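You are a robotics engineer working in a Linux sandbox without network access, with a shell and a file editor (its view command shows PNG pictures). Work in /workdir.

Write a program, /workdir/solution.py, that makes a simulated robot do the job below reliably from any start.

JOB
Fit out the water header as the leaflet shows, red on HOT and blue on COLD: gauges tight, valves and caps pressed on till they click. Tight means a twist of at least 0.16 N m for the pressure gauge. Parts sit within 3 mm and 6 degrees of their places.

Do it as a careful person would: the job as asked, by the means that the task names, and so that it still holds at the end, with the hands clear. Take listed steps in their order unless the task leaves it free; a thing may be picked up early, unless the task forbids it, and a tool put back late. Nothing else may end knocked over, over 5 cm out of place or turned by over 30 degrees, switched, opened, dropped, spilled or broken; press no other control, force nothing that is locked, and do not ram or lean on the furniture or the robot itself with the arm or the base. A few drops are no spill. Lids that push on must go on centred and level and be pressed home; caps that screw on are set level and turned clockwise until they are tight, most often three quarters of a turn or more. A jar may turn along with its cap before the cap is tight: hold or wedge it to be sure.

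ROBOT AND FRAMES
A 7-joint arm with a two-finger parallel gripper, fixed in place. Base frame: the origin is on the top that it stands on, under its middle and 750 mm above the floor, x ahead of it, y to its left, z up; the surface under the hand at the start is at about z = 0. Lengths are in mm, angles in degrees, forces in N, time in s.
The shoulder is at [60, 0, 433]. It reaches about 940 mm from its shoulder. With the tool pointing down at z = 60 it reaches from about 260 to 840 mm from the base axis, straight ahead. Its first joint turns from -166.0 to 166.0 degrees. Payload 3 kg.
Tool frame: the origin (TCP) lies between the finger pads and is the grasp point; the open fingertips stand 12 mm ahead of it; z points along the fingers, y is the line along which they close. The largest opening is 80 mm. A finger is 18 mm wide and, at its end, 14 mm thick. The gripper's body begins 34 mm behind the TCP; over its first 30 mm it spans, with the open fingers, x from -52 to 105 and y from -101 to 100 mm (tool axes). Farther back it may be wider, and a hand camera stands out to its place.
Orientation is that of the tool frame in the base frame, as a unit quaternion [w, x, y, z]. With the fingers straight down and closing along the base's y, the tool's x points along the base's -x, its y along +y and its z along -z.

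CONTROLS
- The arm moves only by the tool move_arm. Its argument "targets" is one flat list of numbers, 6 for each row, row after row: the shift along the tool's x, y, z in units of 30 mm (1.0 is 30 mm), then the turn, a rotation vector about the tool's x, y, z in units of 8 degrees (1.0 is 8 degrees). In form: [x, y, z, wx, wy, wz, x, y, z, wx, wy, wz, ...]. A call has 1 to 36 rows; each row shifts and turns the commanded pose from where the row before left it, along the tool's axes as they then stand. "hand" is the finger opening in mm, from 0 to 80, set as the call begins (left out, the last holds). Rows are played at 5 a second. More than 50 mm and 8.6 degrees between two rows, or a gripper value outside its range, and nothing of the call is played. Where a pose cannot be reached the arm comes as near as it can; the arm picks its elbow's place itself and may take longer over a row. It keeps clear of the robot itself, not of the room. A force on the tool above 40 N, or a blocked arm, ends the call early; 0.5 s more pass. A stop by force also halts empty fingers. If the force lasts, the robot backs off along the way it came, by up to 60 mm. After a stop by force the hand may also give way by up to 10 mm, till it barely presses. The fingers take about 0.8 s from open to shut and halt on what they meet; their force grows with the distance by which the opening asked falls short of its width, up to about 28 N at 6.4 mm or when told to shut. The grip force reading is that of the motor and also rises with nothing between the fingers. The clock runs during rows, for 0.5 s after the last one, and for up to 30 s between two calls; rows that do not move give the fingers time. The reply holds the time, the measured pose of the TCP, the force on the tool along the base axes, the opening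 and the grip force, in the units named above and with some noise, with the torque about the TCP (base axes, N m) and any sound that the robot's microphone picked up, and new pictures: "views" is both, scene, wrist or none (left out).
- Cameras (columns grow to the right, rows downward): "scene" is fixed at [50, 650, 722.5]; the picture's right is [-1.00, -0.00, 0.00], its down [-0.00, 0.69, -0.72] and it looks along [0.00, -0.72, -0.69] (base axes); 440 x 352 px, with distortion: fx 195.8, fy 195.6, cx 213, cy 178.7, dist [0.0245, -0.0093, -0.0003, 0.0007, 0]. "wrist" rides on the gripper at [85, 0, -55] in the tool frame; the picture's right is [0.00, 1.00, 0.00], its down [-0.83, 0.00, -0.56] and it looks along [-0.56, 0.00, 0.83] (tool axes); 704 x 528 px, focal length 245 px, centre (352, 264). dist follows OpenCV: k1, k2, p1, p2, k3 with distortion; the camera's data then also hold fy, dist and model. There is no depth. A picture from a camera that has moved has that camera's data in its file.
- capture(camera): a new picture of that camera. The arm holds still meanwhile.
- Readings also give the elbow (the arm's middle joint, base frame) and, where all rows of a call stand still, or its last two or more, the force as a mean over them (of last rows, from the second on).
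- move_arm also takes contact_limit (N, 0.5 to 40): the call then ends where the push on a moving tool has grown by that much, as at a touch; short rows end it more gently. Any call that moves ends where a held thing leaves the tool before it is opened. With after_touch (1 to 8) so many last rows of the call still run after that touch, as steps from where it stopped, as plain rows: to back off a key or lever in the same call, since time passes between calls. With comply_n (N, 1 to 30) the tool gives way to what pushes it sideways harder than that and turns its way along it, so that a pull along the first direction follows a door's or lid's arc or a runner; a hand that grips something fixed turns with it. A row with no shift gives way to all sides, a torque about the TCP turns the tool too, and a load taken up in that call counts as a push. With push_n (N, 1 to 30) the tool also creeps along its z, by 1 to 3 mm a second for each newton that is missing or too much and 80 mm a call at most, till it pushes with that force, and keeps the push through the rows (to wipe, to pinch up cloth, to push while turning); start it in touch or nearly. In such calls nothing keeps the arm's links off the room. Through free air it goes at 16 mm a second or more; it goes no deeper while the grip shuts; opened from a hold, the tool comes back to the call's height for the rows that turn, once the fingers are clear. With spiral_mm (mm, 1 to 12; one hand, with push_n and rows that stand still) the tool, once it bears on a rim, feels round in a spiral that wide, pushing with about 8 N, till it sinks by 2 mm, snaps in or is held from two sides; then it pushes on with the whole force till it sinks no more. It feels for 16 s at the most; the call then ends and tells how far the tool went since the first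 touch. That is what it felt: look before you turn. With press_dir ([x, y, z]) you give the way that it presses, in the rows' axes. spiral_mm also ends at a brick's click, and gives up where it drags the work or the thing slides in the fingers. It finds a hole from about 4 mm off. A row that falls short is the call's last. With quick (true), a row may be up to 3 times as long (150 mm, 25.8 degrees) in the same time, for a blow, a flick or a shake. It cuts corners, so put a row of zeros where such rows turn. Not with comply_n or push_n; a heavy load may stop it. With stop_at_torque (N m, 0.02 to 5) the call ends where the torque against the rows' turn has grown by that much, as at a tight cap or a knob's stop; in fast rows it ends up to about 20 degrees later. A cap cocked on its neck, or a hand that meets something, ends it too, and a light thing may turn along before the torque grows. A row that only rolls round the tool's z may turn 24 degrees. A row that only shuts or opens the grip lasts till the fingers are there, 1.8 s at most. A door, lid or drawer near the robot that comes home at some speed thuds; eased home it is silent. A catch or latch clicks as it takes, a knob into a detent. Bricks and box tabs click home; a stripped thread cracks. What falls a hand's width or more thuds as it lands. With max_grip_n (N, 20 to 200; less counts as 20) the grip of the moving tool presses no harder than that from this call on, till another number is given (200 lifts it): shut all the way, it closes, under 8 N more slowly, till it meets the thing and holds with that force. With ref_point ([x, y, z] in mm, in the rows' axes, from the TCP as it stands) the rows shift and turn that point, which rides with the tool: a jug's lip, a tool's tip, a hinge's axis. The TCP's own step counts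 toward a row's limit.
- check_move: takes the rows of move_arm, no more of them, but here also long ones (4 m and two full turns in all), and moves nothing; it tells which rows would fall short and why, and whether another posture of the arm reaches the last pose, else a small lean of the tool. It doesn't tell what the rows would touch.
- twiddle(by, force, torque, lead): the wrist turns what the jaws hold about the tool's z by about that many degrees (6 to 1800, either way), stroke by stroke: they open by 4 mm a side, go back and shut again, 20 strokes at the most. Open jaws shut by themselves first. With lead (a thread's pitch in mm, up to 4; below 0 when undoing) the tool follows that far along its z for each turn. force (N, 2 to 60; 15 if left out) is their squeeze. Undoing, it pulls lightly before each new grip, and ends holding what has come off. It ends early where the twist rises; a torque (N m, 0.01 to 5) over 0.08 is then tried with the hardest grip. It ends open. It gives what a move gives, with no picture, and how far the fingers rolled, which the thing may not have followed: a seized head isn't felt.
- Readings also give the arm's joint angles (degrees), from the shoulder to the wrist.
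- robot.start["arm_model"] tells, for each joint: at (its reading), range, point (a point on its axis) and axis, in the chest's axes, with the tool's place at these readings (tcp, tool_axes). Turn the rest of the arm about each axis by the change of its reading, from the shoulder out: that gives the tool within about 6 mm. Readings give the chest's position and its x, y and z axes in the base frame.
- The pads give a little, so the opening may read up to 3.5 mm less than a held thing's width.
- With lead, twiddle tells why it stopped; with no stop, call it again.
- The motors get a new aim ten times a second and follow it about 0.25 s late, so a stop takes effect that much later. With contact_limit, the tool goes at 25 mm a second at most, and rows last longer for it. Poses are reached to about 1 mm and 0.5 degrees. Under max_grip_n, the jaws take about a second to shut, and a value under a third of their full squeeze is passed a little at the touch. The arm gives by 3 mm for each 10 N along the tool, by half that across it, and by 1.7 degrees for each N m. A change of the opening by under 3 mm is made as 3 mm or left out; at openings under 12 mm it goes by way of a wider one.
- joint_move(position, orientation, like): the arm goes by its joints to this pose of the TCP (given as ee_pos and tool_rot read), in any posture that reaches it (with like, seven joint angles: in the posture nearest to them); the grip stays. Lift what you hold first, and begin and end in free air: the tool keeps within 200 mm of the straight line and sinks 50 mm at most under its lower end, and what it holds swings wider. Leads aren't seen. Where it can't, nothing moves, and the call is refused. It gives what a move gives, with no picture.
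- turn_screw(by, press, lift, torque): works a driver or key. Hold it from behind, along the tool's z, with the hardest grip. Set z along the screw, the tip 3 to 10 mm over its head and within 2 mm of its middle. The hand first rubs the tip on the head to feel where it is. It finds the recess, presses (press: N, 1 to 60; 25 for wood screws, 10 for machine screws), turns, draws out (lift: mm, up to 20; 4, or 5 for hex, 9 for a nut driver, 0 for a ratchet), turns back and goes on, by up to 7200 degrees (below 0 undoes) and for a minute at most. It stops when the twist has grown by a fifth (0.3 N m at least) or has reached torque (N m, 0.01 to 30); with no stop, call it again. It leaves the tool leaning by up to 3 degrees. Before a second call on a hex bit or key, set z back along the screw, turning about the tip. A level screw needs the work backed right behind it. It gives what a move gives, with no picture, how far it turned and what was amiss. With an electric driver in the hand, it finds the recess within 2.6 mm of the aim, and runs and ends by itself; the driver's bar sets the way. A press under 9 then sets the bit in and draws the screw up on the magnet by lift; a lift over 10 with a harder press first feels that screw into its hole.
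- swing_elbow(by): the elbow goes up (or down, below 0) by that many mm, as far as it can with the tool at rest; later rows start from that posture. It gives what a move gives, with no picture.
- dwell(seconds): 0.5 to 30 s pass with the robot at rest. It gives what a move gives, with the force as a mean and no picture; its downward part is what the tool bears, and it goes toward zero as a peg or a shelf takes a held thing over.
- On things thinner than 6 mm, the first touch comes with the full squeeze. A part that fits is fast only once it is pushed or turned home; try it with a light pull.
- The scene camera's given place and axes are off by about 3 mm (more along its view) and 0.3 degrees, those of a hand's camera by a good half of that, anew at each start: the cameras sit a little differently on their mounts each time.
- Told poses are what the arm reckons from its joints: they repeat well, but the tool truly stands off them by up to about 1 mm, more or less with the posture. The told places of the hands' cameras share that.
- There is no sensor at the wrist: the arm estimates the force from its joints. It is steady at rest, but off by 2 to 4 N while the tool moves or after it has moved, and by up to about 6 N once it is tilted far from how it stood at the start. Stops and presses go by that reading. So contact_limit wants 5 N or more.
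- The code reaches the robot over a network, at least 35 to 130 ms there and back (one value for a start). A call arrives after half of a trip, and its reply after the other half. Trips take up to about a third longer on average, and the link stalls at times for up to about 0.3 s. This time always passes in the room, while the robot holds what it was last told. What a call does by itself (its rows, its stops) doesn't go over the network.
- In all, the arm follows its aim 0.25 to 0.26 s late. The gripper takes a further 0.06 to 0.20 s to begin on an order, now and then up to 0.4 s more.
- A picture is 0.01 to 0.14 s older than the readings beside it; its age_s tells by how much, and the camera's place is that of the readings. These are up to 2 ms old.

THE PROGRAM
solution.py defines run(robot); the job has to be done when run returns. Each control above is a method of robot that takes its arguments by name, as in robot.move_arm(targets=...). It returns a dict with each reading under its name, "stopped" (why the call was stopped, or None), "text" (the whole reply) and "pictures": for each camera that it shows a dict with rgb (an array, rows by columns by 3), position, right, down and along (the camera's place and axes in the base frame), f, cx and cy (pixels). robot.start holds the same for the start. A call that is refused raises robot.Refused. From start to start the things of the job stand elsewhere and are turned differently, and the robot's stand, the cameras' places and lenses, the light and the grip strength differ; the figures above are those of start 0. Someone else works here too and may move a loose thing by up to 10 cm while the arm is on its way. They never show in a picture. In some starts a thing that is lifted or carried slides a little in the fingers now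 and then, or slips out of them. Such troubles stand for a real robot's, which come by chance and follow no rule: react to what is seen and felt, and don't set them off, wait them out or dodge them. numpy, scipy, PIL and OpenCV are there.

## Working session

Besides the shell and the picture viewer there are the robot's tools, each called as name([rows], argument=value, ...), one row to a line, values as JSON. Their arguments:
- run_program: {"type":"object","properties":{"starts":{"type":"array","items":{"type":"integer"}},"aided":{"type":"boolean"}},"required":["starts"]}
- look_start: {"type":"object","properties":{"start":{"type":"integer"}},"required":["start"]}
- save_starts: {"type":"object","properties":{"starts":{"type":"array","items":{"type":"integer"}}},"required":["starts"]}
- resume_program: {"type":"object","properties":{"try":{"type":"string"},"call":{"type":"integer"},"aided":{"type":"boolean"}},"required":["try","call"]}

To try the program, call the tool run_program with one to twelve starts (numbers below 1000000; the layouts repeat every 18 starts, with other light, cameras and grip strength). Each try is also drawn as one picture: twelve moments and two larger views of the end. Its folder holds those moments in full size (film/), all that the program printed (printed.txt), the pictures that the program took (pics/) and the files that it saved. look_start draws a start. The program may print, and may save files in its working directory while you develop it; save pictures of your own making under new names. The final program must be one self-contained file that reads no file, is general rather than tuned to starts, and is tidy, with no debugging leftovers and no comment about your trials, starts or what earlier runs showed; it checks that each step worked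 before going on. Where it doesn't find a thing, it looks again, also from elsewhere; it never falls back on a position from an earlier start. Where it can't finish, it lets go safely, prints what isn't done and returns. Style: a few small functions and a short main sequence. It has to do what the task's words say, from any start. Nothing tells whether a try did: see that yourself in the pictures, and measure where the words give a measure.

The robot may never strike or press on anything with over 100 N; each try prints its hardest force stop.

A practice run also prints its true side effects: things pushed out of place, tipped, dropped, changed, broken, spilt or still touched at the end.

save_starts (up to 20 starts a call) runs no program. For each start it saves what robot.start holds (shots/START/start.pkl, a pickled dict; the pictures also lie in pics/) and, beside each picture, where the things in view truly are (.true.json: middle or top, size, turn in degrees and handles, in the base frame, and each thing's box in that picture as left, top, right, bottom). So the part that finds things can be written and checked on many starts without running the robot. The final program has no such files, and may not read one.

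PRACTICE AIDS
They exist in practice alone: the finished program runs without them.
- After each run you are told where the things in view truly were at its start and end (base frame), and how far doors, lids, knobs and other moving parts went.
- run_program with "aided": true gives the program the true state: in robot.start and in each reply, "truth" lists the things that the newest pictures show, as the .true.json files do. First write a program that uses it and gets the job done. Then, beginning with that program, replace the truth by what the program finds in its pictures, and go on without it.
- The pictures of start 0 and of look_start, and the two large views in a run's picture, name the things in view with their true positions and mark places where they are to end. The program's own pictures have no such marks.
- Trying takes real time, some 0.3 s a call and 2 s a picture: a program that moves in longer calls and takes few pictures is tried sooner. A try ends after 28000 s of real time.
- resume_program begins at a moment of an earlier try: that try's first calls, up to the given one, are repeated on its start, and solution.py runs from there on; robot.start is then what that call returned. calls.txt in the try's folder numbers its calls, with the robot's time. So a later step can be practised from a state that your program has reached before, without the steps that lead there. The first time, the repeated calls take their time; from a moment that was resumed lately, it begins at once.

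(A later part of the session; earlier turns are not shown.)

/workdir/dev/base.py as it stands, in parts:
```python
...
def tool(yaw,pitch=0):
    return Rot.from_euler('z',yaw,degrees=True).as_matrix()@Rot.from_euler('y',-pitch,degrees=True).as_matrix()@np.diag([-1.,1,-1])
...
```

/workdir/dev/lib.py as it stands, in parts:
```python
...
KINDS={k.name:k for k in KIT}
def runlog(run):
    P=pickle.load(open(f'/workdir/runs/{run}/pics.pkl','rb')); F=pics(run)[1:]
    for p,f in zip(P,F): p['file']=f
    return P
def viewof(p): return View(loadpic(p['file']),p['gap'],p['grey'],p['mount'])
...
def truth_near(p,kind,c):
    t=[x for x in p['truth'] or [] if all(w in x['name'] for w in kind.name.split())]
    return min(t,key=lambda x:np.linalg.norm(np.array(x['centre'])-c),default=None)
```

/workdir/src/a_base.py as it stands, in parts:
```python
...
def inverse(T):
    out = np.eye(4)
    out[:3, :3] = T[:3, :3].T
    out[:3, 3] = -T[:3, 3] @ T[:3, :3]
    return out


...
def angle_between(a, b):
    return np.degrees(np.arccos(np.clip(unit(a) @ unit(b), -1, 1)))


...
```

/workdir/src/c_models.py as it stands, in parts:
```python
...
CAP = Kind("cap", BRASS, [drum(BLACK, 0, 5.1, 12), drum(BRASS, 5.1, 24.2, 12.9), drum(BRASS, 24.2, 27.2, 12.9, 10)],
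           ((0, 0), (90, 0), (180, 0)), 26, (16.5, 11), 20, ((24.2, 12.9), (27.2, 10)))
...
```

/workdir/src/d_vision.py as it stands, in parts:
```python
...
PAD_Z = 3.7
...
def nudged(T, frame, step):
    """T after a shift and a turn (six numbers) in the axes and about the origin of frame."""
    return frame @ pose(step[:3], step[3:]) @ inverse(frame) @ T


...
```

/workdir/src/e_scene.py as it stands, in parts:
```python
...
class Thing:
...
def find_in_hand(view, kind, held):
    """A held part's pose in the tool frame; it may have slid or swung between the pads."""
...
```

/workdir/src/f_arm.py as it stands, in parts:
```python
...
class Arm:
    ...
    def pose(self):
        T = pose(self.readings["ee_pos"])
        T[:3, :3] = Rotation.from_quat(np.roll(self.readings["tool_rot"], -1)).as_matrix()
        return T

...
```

View /workdir/view/a.png

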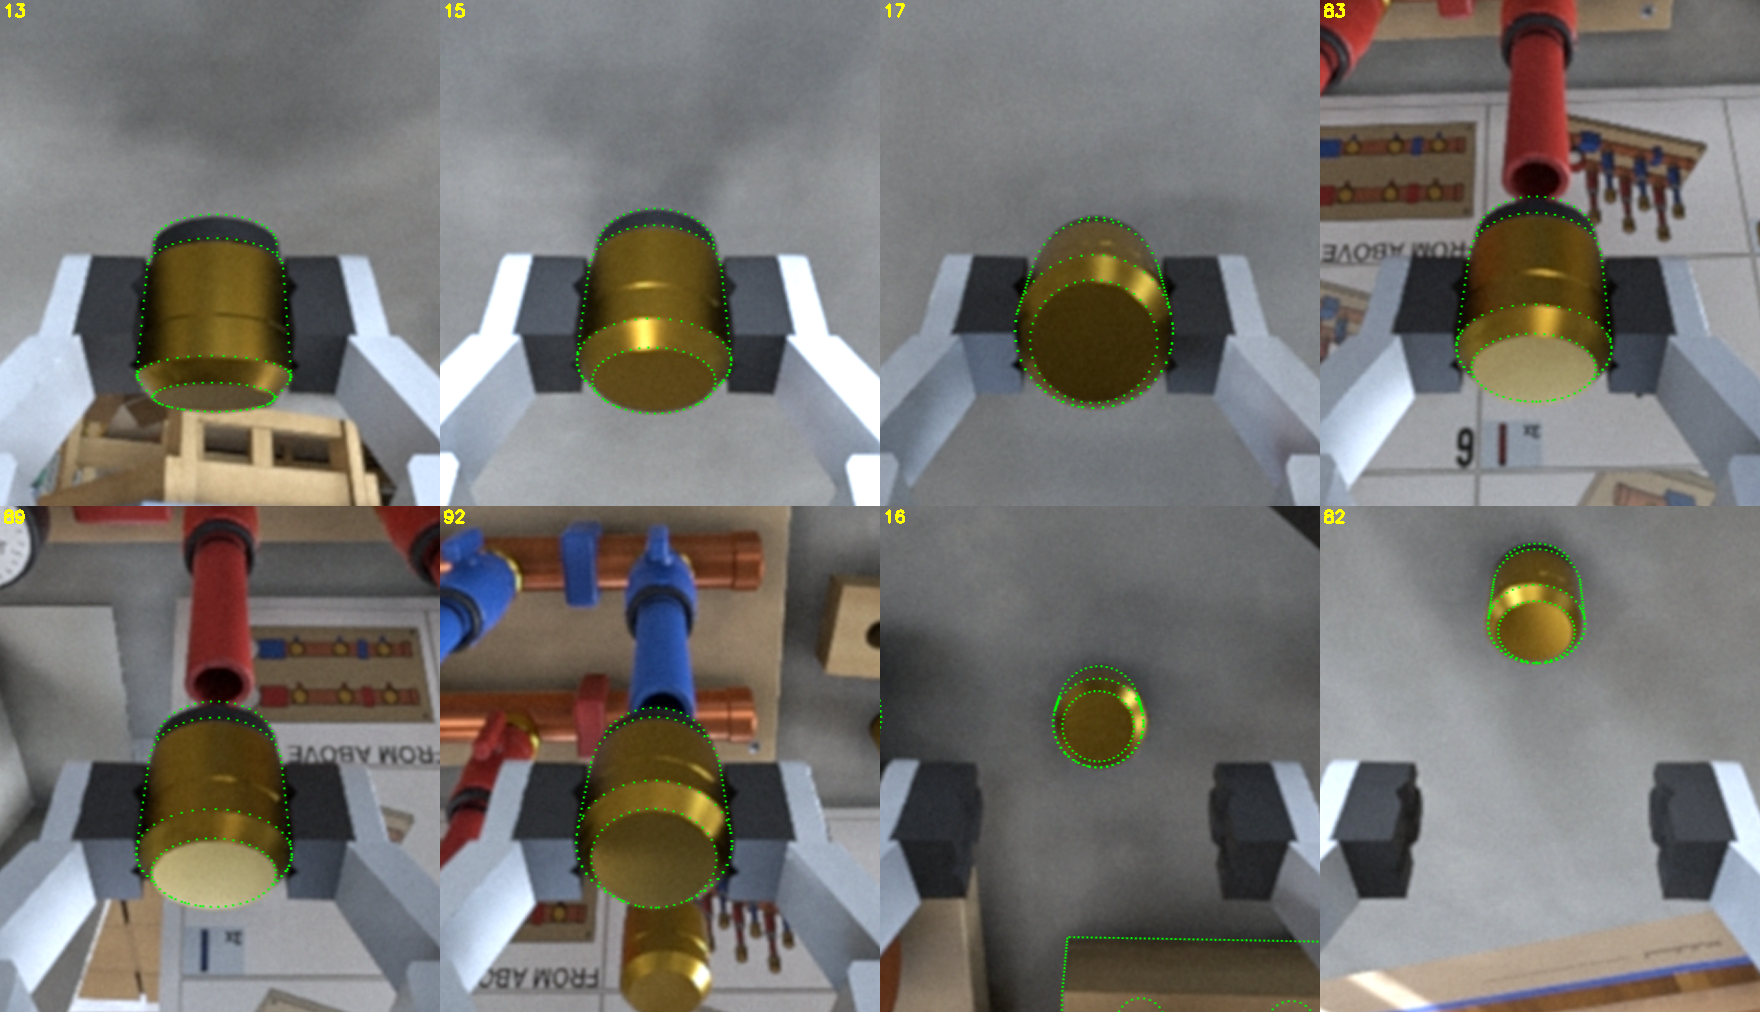

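```bash
cd /workdir; cat > dev/t33.py <<'EOF'
exec(open('/workdir/dev/lib.py').read())
import builtins,time,collections
pr=builtins.print
def print(*a,**k): pass
rng=np.random.default_rng(0); stat=collections.defaultdict(lambda:np.zeros(4)); t0=time.time()
for run in sys.argv[1:]:
  P=runlog(run); last=None
  for i,p in enumerate(P,1):
    if not p['held']: last=None; continue
    if last: continue
    last=i; v=viewof(p); kind=KINDS[p['held'][0]]; held=p['held'][1]; pads=pose(Z*PAD_Z)
    t=truth_near(p,kind,v.tool[:3,3])
    if kind is CAP and t and abs(t['tilt']-Thing(kind,v.tool@held).tilt)>5 and np.linalg.norm(t['centre']-v.tool[:3,3])<30: continue
    h0=find_in_hand(v,kind,held)
    def err(a,b):
        d=inverse(pads)@a@inverse(b)@pads; return np.linalg.norm(d[:3,3]),angle_between(a[:3,2],b[:3,2]),d[:3,3]
    e=err(h0,held); key=kind.name.split()[-1]; stat[key][0]+=1
    if e[0]>2.5 or e[1]>2.5: pr('FALSE?',run,i,kind.name,e[2],round(e[1],1),p['held'][2][:3]); stat[key][1]+=1; h0=held
    for k in range(2):
        s=rng.uniform(-1,1,3)*[5,7,20]; h=nudged(h0,pads,(s[0],0,s[1],0,s[2],0))
        e=err(find_in_hand(v,kind,h),h0); stat[key][2]+=1
        if e[0]>2 or e[1]>2.5: pr('MISS',run,i,kind.name,s,'->',e[2],round(e[1],1),np.round(p['held'][2][:3])); stat[key][3]+=1
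pr(dict(stat),time.time()-t0)
EOF
export OMP_NUM_THREADS=1; (python3 dev/t33.py 020_start5 020_start1 > /tmp/a.txt 2>&1 & python3 dev/t33.py 020_start8 020_start12 > /tmp/b.txt 2>&1; wait); cat /tmp/a.txt /tmp/b.txt
```

```text
MISS 020_start5 17 cap [ 3.57 -6.53  9.19] -> [-5.26  0.04  2.17] 11.6 [ 16.  40. -30.]
MISS 020_start5 22 gauge [ 1.15 -1.63 19.89] -> [ 4.36  0.2  -5.63] 4.8 [ 28. 216.  30.]
MISS 020_start5 24 gauge [  1.88  -1.56 -14.6 ] -> [ 3.17  0.07 -4.54] 4.2 [ 28. 240.   0.]
MISS 020_start5 65 red stub [-2.12  1.21  2.16] -> [-2.32 -0.13  1.19] 1.6 [ 69. 369.   0.]
MISS 020_start5 68 red stub [ 3.1   0.85 -8.46] -> [3.29 0.22 0.32] 7.2 [ 69. 399.   0.]
MISS 020_start5 68 red stub [-0.87  4.45  5.06] -> [-3.45  0.04  7.76] 9.1 [ 69. 399.   0.]
MISS 020_start5 71 red stub [  0.94   4.88 -14.18] -> [1.93 0.22 6.51] 4.7 [ 69. 354.   0.]
MISS 020_start5 74 blue stub [ -0.93   5.74 -18.28] -> [-2.79  0.02  1.73] 6.2 [ 69. 474. -15.]
MISS 020_start5 74 blue stub [ 3.23 -1.18 13.19] -> [-2.43  0.01  1.53] 6.0 [ 69. 474. -15.]
MISS 020_start5 77 blue stub [ -4.9   -1.89 -16.85] -> [ 2.87  0.05 -1.48] 1.5 [ 69. 264. -15.]
MISS 020_start5 77 blue stub [ 1.53 -3.17  8.11] -> [ 3.35  0.08 -1.73] 1.7 [ 69. 264. -15.]
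MISS 020_start5 80 blue stub [ 4.44 -5.22 14.59] -> [-7.34 -0.08  3.1 ] 14.2 [ 69. 129.   0.]
MISS 020_start5 83 cap [-0.11  6.67 11.03] -> [-14.32   0.2   13.82] 19.7 [ 16. -66.   0.]
MISS 020_start5 83 cap [-1.91 -3.22 14.52] -> [-4.14  0.01  3.92] 4.8 [ 16. -66.   0.]
MISS 020_start5 86 cap [ 3.81  0.15 -6.23] -> [ 1.32 -0.01  3.85] 73.8 [ 16. -85.   0.]
MISS 020_start5 89 cap [3.8  4.37 6.72] -> [ 4.22 -0.2   4.45] 7.0 [16. 40.  0.]
MISS 020_start5 92 cap [  1.7    3.   -13.32] -> [11.66 -0.02 -4.93] 30.8 [ 16.  33. -15.]
MISS 020_start5 96 cap [ 0.78 -4.28  1.04] -> [ 3.29  0.23 -2.86] 1.4 [ 16.  46. -15.]
MISS 020_start5 113 cap [ 4.78  1.26 -7.21] -> [11.09  0.03 -4.82] 32.0 [ 16. -21. -15.]
MISS 020_start5 122 cap [ 0.78  1.43 18.5 ] -> [-1.08 -0.22  0.86] 17.8 [ 16.  32. -15.]
MISS 020_start5 122 cap [-4.28 -0.    9.76] -> [10.81  0.17 -5.25] 30.7 [ 16.  32. -15.]
MISS 020_start1 13 cap [ -3.23  -1.57 -17.48] -> [-4.44  0.18  1.25] 10.8 [ 16. 285. -30.]
MISS 020_start1 13 cap [ 2.26 -5.77 -4.2 ] -> [-4.18  0.09  1.16] 10.0 [ 16. 285. -30.]
MISS 020_start1 16 gauge [ 3.74 -0.39 16.5 ] -> [-3.7  -0.16  5.76] 5.8 [ 28. 104.   0.]
MISS 020_start1 19 gauge [-4.26 -6.02 14.75] -> [-8.46  0.12 14.15] 14.5 [ 28. 136.   0.]
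FALSE? 020_start1 29 red valve [3.25 0.01 1.57] 1.1 (48.5, np.float64(-21.17838538136843), -45)
MISS 020_start1 29 red valve [  1.55   5.79 -17.39] -> [ 2.91 -0.    1.95] 0.8 [ 48. -21. -45.]
MISS 020_start1 29 red valve [ 3.35 -1.65 -6.98] -> [3.   0.01 1.88] 0.8 [ 48. -21. -45.]
MISS 020_start1 35 red valve [ 2.08  4.05 11.97] -> [-2.91 -0.04  2.47] 11.9 [  5. 108.  15.]
MISS 020_start1 35 red valve [ -1.78   4.15 -10.99] -> [-2.83 -0.    3.29] 3.8 [  5. 108.  15.]
MISS 020_start1 55 blue valve [ 0.32  4.39 19.88] -> [0.07 0.02 4.27] 19.9 [ 48.  -0. -45.]
MISS 020_start1 55 blue valve [-1.49 -4.61 -4.33] -> [-1.53 -0.03 -4.6 ] 4.3 [ 48.  -0. -45.]
{'cap': array([12.,  0., 24., 12.]), 'gauge': array([ 5.,  0., 10.,  4.]), 'valve': array([29.,  1., 58.,  6.]), 'stub': array([ 6.,  0., 12.,  9.])} 27.709173440933228
MISS 020_start8 15 red stub [1.07 3.21 1.74] -> [-1.26 -0.03  2.29] 0.1 [ 69. 399. -15.]
MISS 020_start8 19 cap [-3.76  2.39  5.89] -> [-0.22 -0.21 -0.06] 2.7 [ 16.  26. -45.]
MISS 020_start8 21 gauge [ 1.15 -1.63 19.89] -> [-1.69  0.23  2.55] 2.7 [28. 75.  0.]
MISS 020_start8 21 gauge [4.81 2.6  6.02] -> [-1.48  0.    2.84] 4.0 [28. 75.  0.]
MISS 020_start8 35 red valve [-1.64 -4.9  -1.99] -> [ 2.13 -0.16 -2.23] 1.8 [52. 72.  0.]
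MISS 020_start8 66 blue valve [ 3.1   0.85 -8.46] -> [ 2.84 -0.09 -1.1 ] 4.4 [ 48. 230. -15.]
MISS 020_start8 71 red stub [ 4.59 -1.83  2.1 ] -> [ 3.16 -0.18 -1.64] 1.0 [69. 62.  0.]
MISS 020_start8 71 red stub [  0.94   4.88 -14.18] -> [ 3.41 -0.18  4.74] 4.9 [69. 62.  0.]
MISS 020_start8 74 red stub [ -0.93   5.74 -18.28] -> [2.57 0.01 5.91] 4.4 [ 69. 129.   0.]
MISS 020_start8 74 red stub [ 3.23 -1.18 13.19] -> [-3.44 -0.09  1.43] 10.6 [ 69. 129.   0.]
MISS 020_start8 77 red stub [ 1.53 -3.17  8.11] -> [-4.64 -0.13  2.02] 12.1 [69. 99.  0.]
MISS 020_start8 80 blue stub [ 4.44 -5.22 14.59] -> [-5.24 -0.08  1.84] 11.1 [69. 90.  0.]
MISS 020_start8 83 blue stub [-0.11  6.67 11.03] -> [-2.33 -0.17  6.9 ] 8.0 [69. 90.  0.]
MISS 020_start8 83 blue stub [-1.91 -3.22 14.52] -> [-5.24 -0.23  2.28] 12.8 [69. 90.  0.]
MISS 020_start8 86 blue stub [ 3.81  0.15 -6.23] -> [ 3.19 -0.09 -0.69] 4.5 [ 69. 300. -15.]
MISS 020_start8 86 blue stub [  4.95  -2.58 -12.69] -> [ 3.32 -0.19 -1.95] 3.2 [ 69. 300. -15.]
MISS 020_start8 91 cap [3.8  4.37 6.72] -> [ 4.36  0.1  -1.23] 31.6 [16. 15.  0.]
MISS 020_start8 94 cap [  1.7    3.   -13.32] -> [12.22 -0.21 -4.49] 44.9 [16. 32.  0.]
MISS 020_start8 100 cap [ 0.71 -6.91 10.91] -> [10.89 -0.28 -5.3 ] 30.9 [ 16. 330. -15.]
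MISS 020_start8 103 cap [ 4.78  1.26 -7.21] -> [-1.5  -0.05  1.49] 1.1 [ 16. 340. -30.]
MISS 020_start8 103 cap [ -3.12   2.42 -12.2 ] -> [-1.74 -0.04  1.65] 0.9 [ 16. 340. -30.]
MISS 020_start12 13 gauge [-4.26 -6.02 14.75] -> [-8.07 -0.06 13.47] 13.5 [28.  0.  0.]
MISS 020_start12 19 gauge [ 3.08 -0.16 19.55] -> [-4.2  -0.23  6.74] 6.7 [28. -2.  0.]
FALSE? 020_start12 44 red valve [12.8   0.14 -7.4 ] 14.9 (48.5, np.float64(76.73937306215407), -45)
MISS 020_start12 44 red valve [ 4.14 -0.33 14.55] -> [ 5.45 -0.04  0.02] 14.4 [ 48.  77. -45.]
MISS 020_start12 44 red valve [ 2.02 -2.89 10.71] -> [ 4.2  -0.12 -2.2 ] 10.9 [ 48.  77. -45.]
{'cap': array([11.,  0., 22.,  6.]), 'stub': array([ 7.,  0., 14., 11.]), 'gauge': array([ 5.,  0., 10.,  4.]), 'valve': array([25.,  1., 50.,  4.])} 25.268625259399414
```

```bash
cd /workdir && ls -la . src dev && wc -l src/* && cat build.sh && cat src/a_base.py src/b_shapes.py src/c_models.py
```

```text
.:
total 124
drwxr-xr-x 10 agent agent  4096 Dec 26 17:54 .
drwxr-xr-x 22 root  root   4096 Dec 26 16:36 ..
drwxr-xr-x  2 agent agent  4096 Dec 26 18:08 __pycache__
-rwxr-xr-x  1 agent agent   202 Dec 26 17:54 build.sh
drwxr-xr-x  2 agent agent  4096 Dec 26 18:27 dev
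drwxr-xr-x  2 agent agent  4096 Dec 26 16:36 pics
drwxr-xr-x 46 agent agent  4096 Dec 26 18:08 runs
drwxr-xr-x 20 agent agent  4096 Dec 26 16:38 shots
-rw-r--r--  1 agent agent 77899 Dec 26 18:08 solution.py
drwxr-xr-x  2 agent agent  4096 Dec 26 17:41 src
drwxr-xr-x  3 agent agent  4096 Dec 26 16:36 start0
drwxr-xr-x  2 agent agent  4096 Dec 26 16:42 view

dev:
total 344
drwxr-xr-x  2 agent agent 4096 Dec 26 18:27 .
drwxr-xr-x 10 agent agent 4096 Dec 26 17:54 ..
-rw-r--r--  1 agent agent 2785 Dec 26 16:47 base.py
-rw-r--r--  1 agent agent 5954 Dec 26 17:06 calib.pkl
-rw-r--r--  1 agent agent  910 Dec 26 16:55 collect.py
-rw-r--r--  1 agent agent 2464 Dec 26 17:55 dbg.py
-rw-r--r--  1 agent agent 1294 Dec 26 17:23 exp1.py
-rw-r--r--  1 agent agent 1268 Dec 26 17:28 exp2.py
-rw-r--r--  1 agent agent  182 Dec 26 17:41 exp3.py
-rw-r--r--  1 agent agent  572 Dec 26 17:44 exp4.py
-rw-r--r--  1 agent agent 1616 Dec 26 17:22 exp_common.py
-rw-r--r--  1 agent agent 1056 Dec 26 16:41 g.py
-rw-r--r--  1 agent agent  278 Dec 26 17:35 leaf0.pkl
-rw-r--r--  1 agent agent  278 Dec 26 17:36 leaf1.pkl
-rw-r--r--  1 agent agent  278 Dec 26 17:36 leaf10.pkl
-rw-r--r--  1 agent agent  278 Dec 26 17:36 leaf11.pkl
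-rw-r--r--  1 agent agent  278 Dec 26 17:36 leaf12.pkl
-rw-r--r--  1 agent agent  278 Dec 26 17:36 leaf13.pkl
-rw-r--r--  1 agent agent  278 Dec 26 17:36 leaf14.pkl
-rw-r--r--  1 agent agent  278 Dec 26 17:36 leaf15.pkl
-rw-r--r--  1 agent agent  278 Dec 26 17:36 leaf16.pkl
-rw-r--r--  1 agent agent  278 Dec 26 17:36 leaf17.pkl
-rw-r--r--  1 agent agent  278 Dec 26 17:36 leaf2.pkl
-rw-r--r--  1 agent agent  278 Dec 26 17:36 leaf3.pkl
-rw-r--r--  1 agent agent  278 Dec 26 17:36 leaf4.pkl
-rw-r--r--  1 agent agent  278 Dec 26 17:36 leaf5.pkl
-rw-r--r--  1 agent agent  278 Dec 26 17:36 leaf6.pkl
-rw-r--r--  1 agent agent  278 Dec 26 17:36 leaf7.pkl
-rw-r--r--  1 agent agent  278 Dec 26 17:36 leaf8.pkl
-rw-r--r--  1 agent agent  278 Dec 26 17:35 leaf9.pkl
-rw-r--r--  1 agent agent 4331 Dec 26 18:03 lib.py
-rw-r--r--  1 agent agent 1731 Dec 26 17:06 models.py
-rw-r--r--  1 agent agent  875 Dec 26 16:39 mont.py
-rw-r--r--  1 agent agent  168 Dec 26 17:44 resume.py
-rw-r--r--  1 agent agent 3921 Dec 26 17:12 shapefit.py
-rw-r--r--  1 agent agent  689 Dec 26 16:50 sheet.py
-rw-r--r--  1 agent agent  334 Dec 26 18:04 sub.py
-rw-r--r--  1 agent agent  714 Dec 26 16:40 t1.py
-rw-r--r--  1 agent agent  388 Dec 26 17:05 t10.py
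-rw-r--r--  1 agent agent 3739 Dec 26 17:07 t11.py
-rw-r--r--  1 agent agent  511 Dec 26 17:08 t12.py
-rw-r--r--  1 agent agent 1564 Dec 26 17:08 t13.py
-rw-r--r--  1 agent agent 1816 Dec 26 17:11 t14.py
-rw-r--r--  1 agent agent  444 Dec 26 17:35 t15.py
-rw-r--r--  1 agent agent  216 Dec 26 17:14 t16.py
-rw-r--r--  1 agent agent  642 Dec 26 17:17 t17.py
-rw-r--r--  1 agent agent  365 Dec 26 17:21 t18.py
-rw-r--r--  1 agent agent 1320 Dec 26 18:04 t19.py
-rw-r--r--  1 agent agent  640 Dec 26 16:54 t2.py
-rw-r--r--  1 agent agent 1254 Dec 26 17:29 t20.py
-rw-r--r--  1 agent agent  617 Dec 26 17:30 t21.py
-rw-r--r--  1 agent agent 2009 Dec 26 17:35 t22.py
-rw-r--r--  1 agent agent  572 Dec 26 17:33 t23.py
-rw-r--r--  1 agent agent 1712 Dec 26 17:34 t24.py
-rw-r--r--  1 agent agent 1087 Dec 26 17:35 t25.py
-rw-r--r--  1 agent agent  243 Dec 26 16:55 t3.py
-rw-r--r--  1 agent agent  719 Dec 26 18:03 t30.py
-rw-r--r--  1 agent agent  762 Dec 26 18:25 t31.py
-rw-r--r--  1 agent agent  790 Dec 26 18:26 t32.py
-rw-r--r--  1 agent agent 1283 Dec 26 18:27 t33.py
-rw-r--r--  1 agent agent  735 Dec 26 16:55 t4.py
-rw-r--r--  1 agent agent  515 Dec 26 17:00 t5.py
-rw-r--r--  1 agent agent  307 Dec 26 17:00 t6.py
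-rw-r--r--  1 agent agent  782 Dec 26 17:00 t7.py
-rw-r--r--  1 agent agent  733 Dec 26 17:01 t8.py
-rw-r--r--  1 agent agent  610 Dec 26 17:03 t9.py
-rw-r--r--  1 agent agent 3785 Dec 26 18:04 things0.pkl
-rw-r--r--  1 agent agent 3785 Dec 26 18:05 things1.pkl
-rw-r--r--  1 agent agent 3785 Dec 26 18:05 things10.pkl
-rw-r--r--  1 agent agent 3785 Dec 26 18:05 things11.pkl
-rw-r--r--  1 agent agent 3785 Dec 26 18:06 things12.pkl
-rw-r--r--  1 agent agent 3457 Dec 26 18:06 things13.pkl
-rw-r--r--  1 agent agent 3785 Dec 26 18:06 things14.pkl
-rw-r--r--  1 agent agent 3785 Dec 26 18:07 things15.pkl
-rw-r--r--  1 agent agent 3785 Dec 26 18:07 things16.pkl
-rw-r--r--  1 agent agent 3621 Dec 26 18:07 things17.pkl
-rw-r--r--  1 agent agent 3785 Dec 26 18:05 things2.pkl
-rw-r--r--  1 agent agent 3785 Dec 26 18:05 things3.pkl
-rw-r--r--  1 agent agent 3785 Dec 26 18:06 things4.pkl
-rw-r--r--  1 agent agent 3785 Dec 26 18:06 things5.pkl
-rw-r--r--  1 agent agent 3785 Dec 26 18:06 things6.pkl
-rw-r--r--  1 agent agent 3785 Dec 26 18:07 things7.pkl
-rw-r--r--  1 agent agent 3785 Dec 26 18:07 things8.pkl
-rw-r--r--  1 agent agent 3621 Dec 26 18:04 things9.pkl

src:
total 100
drwxr-xr-x  2 agent agent  4096 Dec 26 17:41 .
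drwxr-xr-x 10 agent agent  4096 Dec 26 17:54 ..
-rw-r--r--  1 agent agent  2391 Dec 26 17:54 a_base.py
-rw-r--r--  1 agent agent  5907 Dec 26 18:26 b_shapes.py
-rw-r--r--  1 agent agent  4851 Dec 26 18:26 c_models.py
-rw-r--r--  1 agent agent 14990 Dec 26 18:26 d_vision.py
-rw-r--r--  1 agent agent 10404 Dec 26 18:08 e_scene.py
-rw-r--r--  1 agent agent  6421 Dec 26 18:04 f_arm.py
-rw-r--r--  1 agent agent 12919 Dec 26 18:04 g_plan.py
-rw-r--r--  1 agent agent 18247 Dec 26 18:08 h_job.py
   85 src/a_base.py
  107 src/b_shapes.py
   86 src/c_models.py
  297 src/d_vision.py
  201 src/e_scene.py
  145 src/f_arm.py
  236 src/g_plan.py
  378 src/h_job.py
 1535 total
#!/bin/bash
cd /workdir
if [ "$1" = final ]; then cat src/*.py | grep -v '#DBG' > solution.py; else cat src/*.py dev/dbg.py "$@" > solution.py; fi
python3 -m py_compile solution.py && wc -l solution.py
"""Fit out the water header: gauges, valves, pipe stubs and test caps, in the leaflet's order.

Lengths are mm, angles degrees. Poses are 4x4 matrices in the base frame. A part's own z runs
from its foot to its top; a valve's lever points along its own x.
"""
import contextlib
import copy
import functools
import itertools

import cv2
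import numpy as np
from scipy.spatial import cKDTree
from scipy.spatial.transform import Rotation

X, Y, Z = np.eye(3)


# ---------------------------------------------------------------- geometry

def pose(at=(0, 0, 0), turn=(0, 0, 0)):
    """The pose at a point, turned by a rotation vector."""
    T = np.eye(4)
    T[:3, :3] = cv2.Rodrigues(np.radians(np.asarray(turn, float)))[0]
    T[:3, 3] = at
    return T


def inverse(T):
    out = np.eye(4)
    out[:3, :3] = T[:3, :3].T
    out[:3, 3] = -T[:3, 3] @ T[:3, :3]
    return out


def apply(T, points):
    return np.asarray(points, float) @ T[:3, :3].T + T[:3, 3]


def shifted(T, by):
    return pose(by) @ T


def unit(v):
    return v / np.maximum(np.linalg.norm(v, axis=-1, keepdims=True), 1e-9)


def heading(v):
    return np.degrees(np.arctan2(v[1], v[0]))


def towards(angle):
    return np.array([np.cos(np.radians(angle)), np.sin(np.radians(angle)), 0.0])


def angle_between(a, b):
    return np.degrees(np.arccos(np.clip(unit(a) @ unit(b), -1, 1)))


def turn_between(A, B):
    """The rotation vector, in A's axes, that turns A into B."""
    return Rotation.from_matrix(A[:3, :3].T @ B[:3, :3]).as_rotvec(degrees=True)


def alike(A, B, shift, turn):
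    return np.linalg.norm((A - B)[:3, 3]) < shift and np.linalg.norm(turn_between(A, B)) < turn


def spaced(path, step, turn=8.0):
    """The path with poses put in, so that none is more than a step or a turn from the one before."""
    out = [path[0]]
    for A, B in zip(path, path[1:]):
        shift, swing = B[:3, 3] - A[:3, 3], turn_between(A, B)
        n = int(max(np.linalg.norm(shift) / step, np.linalg.norm(swing) / turn)) + 1
        out += [shifted(A @ pose(turn=swing * t), shift * t) for t in np.arange(1, n + 1) / n]
    return out


def wrapped(angle):
    return (angle + 180) % 360 - 180


def hand_pose(at, yaw, pitch=0.0, roll=0.0):
    """Fingers down, the camera looking towards yaw; pitch swings the fingers that way."""
    return pose(at, Z * yaw) @ pose(turn=X * roll) @ pose(turn=Y * (180 - pitch))


# ---------------------------------------------------------------- shapes

PAINTS = RED, BLUE, BRASS, COPPER, WOOD, BLACK, WHITE = range(7)
NOTHING = -1


class Piece:
    """A convex solid of one paint between two polygons."""

    def __init__(self, paint, foot, top):
        self.paint, n = paint, len(foot)
        self.corners = np.vstack([foot, top])
        self.middle = self.corners.mean(0)
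        self.radius = np.linalg.norm(self.corners - self.middle, axis=1).max()
        after = np.roll(np.arange(n), -1)
        end = unit(np.cross(top[1] - top[0], top[2] - top[1]))
        self.normals = np.vstack([unit(np.cross(foot[after] - foot, top - foot)), -end, end])
        self.offsets = (self.normals * np.vstack([foot, foot[:1], top[:1]])).sum(1)
        self.edges = [edge for i, j in enumerate(after) for edge in
                      ((foot[i], foot[j], i, n), (top[i], top[j], i, n + 1), (foot[j], top[j], i, j))]
        self.faces = [(foot[i], foot[j], top[j], top[i]) for i, j in enumerate(after)]
        for ring in (foot, top):
            self.faces += [(ring[i], ring[j], ring.mean(0), ring.mean(0)) for i, j in enumerate(after)]
        self.face_normals = self.normals[np.r_[0:n, [n] * n, [n + 1] * n]]


def drum(paint, z0, z1, r0, r1=None, at=np.eye(4), sides=24):
    angles = np.arange(sides) * 2 * np.pi / sides
    ring = np.c_[np.cos(angles), np.sin(angles), 0 * angles] * (1 + (np.pi / sides) ** 2 / 6)
    return Piece(paint, apply(at, ring * r0 + Z * z0), apply(at, ring * (r1 or r0) + Z * z1))


def block(paint, xs, ys, zs):
    ring = np.array([[xs[i], ys[j], 0.0] for i, j in ((0, 0), (1, 0), (1, 1), (0, 1))])
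    return Piece(paint, ring + Z * zs[0], ring + Z * zs[1])


def taper(foot, top, at=np.eye(4)):
    """A solid between two level rectangles, each given as (xs, ys, z)."""
    return Piece(WHITE, *(apply(at, block(WHITE, xs, ys, (z, z + 1)).corners[:4]) for xs, ys, z in (foot, top)))


class Shape:
    """Pieces joined into one thing, with points spread along its edges and over its skin.
    Its creases are rings (z, radius) that show from close by, though the paint does not change there."""

    def __init__(self, pieces, edge_step=1.5, skin_step=4.0, dots=110, creases=()):
        self.pieces = pieces
        self.creases = np.array([np.r_[towards(a) * r + Z * z, towards(a + 90)]
                                 for z, r in creases for a in range(0, 360, 8)]).reshape(-1, 6)
        edges, skin = [], []
        for piece in pieces:
            for a, b, i, j in piece.edges:
                n = max(1, round(np.linalg.norm(b - a) / edge_step))
                edges += [np.r_[a + (b - a) * t, unit(b - a), piece.normals[i], piece.normals[j],
                                piece.middle, piece.paint] for t in (np.arange(n) + 0.5) / n]
            for (a, b, c, d), normal in zip(piece.faces, piece.face_normals):
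                area = np.linalg.norm(np.cross(c - a, d - b)) / 2
                m, n = (max(1, round(np.linalg.norm(side) / skin_step)) for side in (b - a, d - a))
                for s, t in itertools.product((np.arange(m) + 0.5) / m, (np.arange(n) + 0.5) / n):
                    point = (a + (b - a) * s) * (1 - t) + (d + (c - d) * s) * t
                    share = area / (m * n) * (2 * (1 - t) if (c == d).all() else 1)
                    skin.append(np.r_[point, normal, share, piece.paint])
        self.edges, skin = np.array(edges), np.array(skin)
        self.skin = skin[~self.contains(skin[:, :3] + 0.3 * skin[:, 3:6])]
        sharp = (self.edges[:, 6:9] * self.edges[:, 9:12]).sum(1) < 0.6
        self.points = np.vstack([self.skin[:, :3], self.edges[sharp, :3][::2]])
        area = np.cumsum(self.skin[:, 6])
        self.dots = self.skin[np.searchsorted(area, (np.arange(dots) + 0.5) / dots * area[-1])]
        self.dots[:, 6] = area[-1] / dots

    def contains(self, points):
        return np.any([(points @ p.normals.T < p.offsets).all(1) for p in self.pieces], axis=0)

    def cast(self, eye, points):
        """Paint first met by the rays from eye through points, and where (1 at the point)."""
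        rays = points - eye
        paint, reach = np.full(len(rays), NOTHING), np.full(len(rays), np.inf)
        for p in self.pieces:
            near = np.linalg.norm(np.cross(unit(rays), p.middle - eye), axis=1) < p.radius
            near = np.flatnonzero(near)
            slope = rays[near] @ p.normals.T + 1e-12
            t = (p.offsets - p.normals @ eye) / slope
            enter, leave = np.where(slope < 0, t, 0).max(1), np.where(slope > 0, t, np.inf).min(1)
            hit = (enter < leave) & (enter < reach[near])
            paint[near[hit]], reach[near[hit]] = p.paint, enter[hit]
        return paint, reach

    def outline(self, eye, focal):
        """Seen borders between paints: points, outward directions, inner and outer paints."""
        sight = self.edges[:, :3] - eye
        e = self.edges[(sight * self.edges[:, 6:9]).sum(1) * (sight * self.edges[:, 9:12]).sum(1) < 0]
        points, paint = e[:, :3], e[:, 15].astype(int)
        out = unit(np.cross(e[:, 3:6], points - eye))
        out *= np.sign((out * (points - e[:, 12:15])).sum(1, keepdims=True))
        far = np.linalg.norm(points - eye, axis=1)
        pixel = out * far[:, None] / focal
        _, reach = self.cast(eye, points + 0.1 * pixel)
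        inner, outer = self.cast(eye, points - pixel)[0], self.cast(eye, points + 1.5 * pixel)[0]
        seen = (inner == paint) & (outer != paint) & ((1 - reach) * far < 1.0)
        sight = self.creases[:, :3] - eye
        own, reach = self.cast(eye, self.creases[:, :3])
        shows = (abs(1 - reach) * far.mean() < 0.6) & (far.mean() < 0.8 * focal)
        creases = self.creases[:, :3], unit(np.cross(self.creases[:, 3:], sight)), own, own
        return [np.concatenate([a[seen], b[shows]]) for a, b in zip((points, out, paint, outer), creases)]


# ---------------------------------------------------------------- the things of the job

# The header's frame: origin between the middle spigots, x towards the gauges, y towards HOT.
SPIGOT_TOP, NIPPLE_TOP, NIPPLE_X, SPIGOT_XS = 72.5, 68.0, 165.0, (-75.0, 0.0, 75.0)
ROW_Y = {RED: 42.0, BLUE: -42.0}
BOARD = block(WOOD, (-139.7, 239.3), (-84.7, 84.7), (0, 18.1))
BENCH_X, BENCH_Y = (-545, 645), (-545, 150)


def header_shape():
    pieces = [BOARD]
    for paint, y in ROW_Y.items():
        along, nipple = pose((0, y, 36.2), Y * 90), pose((NIPPLE_X, y, 0))
        pieces += [drum(COPPER, *size, at=along)
                   for size in ((-121, 216, 13.1), (-121.1, -109.2, 14.6), (204.1, 216.1, 14.6))]
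        pieces += [block(paint, xs, (y - 16.8, y + 16.8), (18, 50.7)) for xs in ((-45.2, -30.8), (96.8, 139.3))]
        pieces += [drum(BRASS, 42, 56.5, 11.4, at=nipple), drum(BRASS, 56.5, NIPPLE_TOP, 5.8, at=nipple)]
        for spigot in (pose((x, y, 0)) for x in SPIGOT_XS):
            pieces += [drum(COPPER, 42, 56.5, 11.4, at=spigot), drum(COPPER, 56.5, SPIGOT_TOP, 7.7, at=spigot)]
    return Shape(pieces, 3, 6, 600)


HEADER = header_shape()
LEAFLET_X = -165
LEAFLET = Shape([taper(((-290, 280), (0, 30), 0), ((-290, 280), (150, 180), 260))], 3, 10)
BACK_SIGN = Shape([block(WHITE, (138, 568), (134, 200), (0, 5)), taper(((136, 568), (314, 330), 0), ((136, 568), (176, 196), 260))]
                  + [taper(((x - 7, x + 7), (138, 320), 0), ((x - 7, x + 7), (212, 226), 185)) for x in (225, 479)], 3, 12)
ROBOT_STAND = Shape([block(BLACK, (-200, 147), (-130, 215), (60, 100))], 3, 14)


class Kind:
    """A sort of thing: its shape, the ways it rests (tilt, roll), its width between the pads,
    where along it they may hold it, and the tilt from which it still comes to stand."""

    def __init__(self, name, paint, pieces, stances, width=0.0, holds=(), sway=0.0, creases=()):
        self.name, self.paint, self.stances, self.width, self.holds = name, paint, stances, width, holds
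        self.shape, self.sway = Shape(pieces, creases=creases), sway
        self.corners = np.vstack([piece.corners for piece in pieces])
        self.length = self.corners[:, 2].max()
        self.middle = Z * self.length / 2


def valve(name, paint):
    profile = ((8.4, 12.7), (15.5, 12.7), (21.4, 13.65), (32.7, 13.65), (38.7, 12.7), (52.1, 12.7))
    pieces = [drum(paint, z0, z1, r0, r1) for (z0, r0), (z1, r1) in zip(profile, profile[1:])]
    pieces += [drum(BRASS, 0, 1, 12.7, 13.7), drum(BRASS, 1, 8.4, 13.7), drum(BLACK, 52.1, 57, 11.85),
               drum(paint, 12, 18, 4, at=pose(Z * 28, Y * 90), sides=12),
               block(paint, (17.5, 24.3), (-3.1, 3.1), (14.9, 41.5))]
    return Kind(name, paint, pieces, ((90, 65), (90, -65), (0, 0), (180, 0)), 25, (48.5, 50, 51.5, 5), 10)


def stub(name, paint):
    return Kind(name, paint, [drum(paint, 0, 80, 7.85)], ((0, 0), (90, 0)), 16, (69, 40, 11), 6)


VALVES = {RED: valve("red valve", RED), BLUE: valve("blue valve", BLUE)}
STUBS = {RED: stub("red stub", RED), BLUE: stub("blue stub", BLUE)}
CAP = Kind("cap", BRASS, [drum(BLACK, 0, 5.1, 12), drum(BRASS, 5.1, 24.2, 12.9), drum(BRASS, 24.2, 27.2, 12.9, 10)],
           ((0, 0), (90, 0), (180, 0)), 26, (16.5, 11), 20, ((24.2, 12.9), (27.2, 10)))
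GAUGE = Kind("gauge", WHITE, [drum(BRASS, 0, 17.3, 12), drum(BLACK, 17.3, 19.3, 21.5, 24.5), drum(BLACK, 19.3, 37.8, 24.55),
                              drum(BLACK, 37.8, 38.7, 24.55, 22.8), drum(WHITE, 38.3, 38.8, 22.1)],
             ((0, 0), (40, 0), (90, 0), (180, 0)), 50, (28.3,), 17)
RACK = Kind("rack", WOOD, [block(WOOD, (-75, 75), (-25, 25), (0, 24))], ((0, 0),))
HOLES = ((-50, 0, 5), (0, 0, 5), (50, 0, 5))
KIT = {VALVES[RED]: 3, VALVES[BLUE]: 3, CAP: 6, GAUGE: 2, RACK: 2, STUBS[RED]: 3, STUBS[BLUE]: 3}
VALVE_SEAT, STUB_SEAT, CAP_SEAT, GAUGE_SEAT = 56.5, 94.5, 155.5, 56.0


class Step:
    """A part, its seat on the header, and the height of the mouth that leads to the seat."""

    def __init__(self, kind, seat, mouth, place):
        self.kind, self.seat, self.mouth, self.name = kind, seat, mouth, f"{kind.name} on {place}"


def steps(header):
    """The steps in the leaflet's order."""
    sides = {RED: "HOT", BLUE: "COLD"}
    outlets = [(paint, header @ pose((x, y, 0)), f"{sides[paint]} outlet {n}")
               for paint, y in ROW_Y.items() for n, x in enumerate(SPIGOT_XS, 1)]
    return ([Step(GAUGE, header @ pose((NIPPLE_X, y, GAUGE_SEAT)), NIPPLE_TOP, sides[p]) for p, y in ROW_Y.items()]
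            + [Step(VALVES[p], T @ pose(Z * VALVE_SEAT, -Z * 90), SPIGOT_TOP, name) for p, T, name in outlets]
            + [Step(STUBS[p], T @ pose(Z * STUB_SEAT), VALVE_SEAT + VALVES[p].length, name) for p, T, name in outlets]
            + [Step(CAP, T @ pose(Z * CAP_SEAT), STUB_SEAT + STUBS[p].length, name) for p, T, name in outlets])
```

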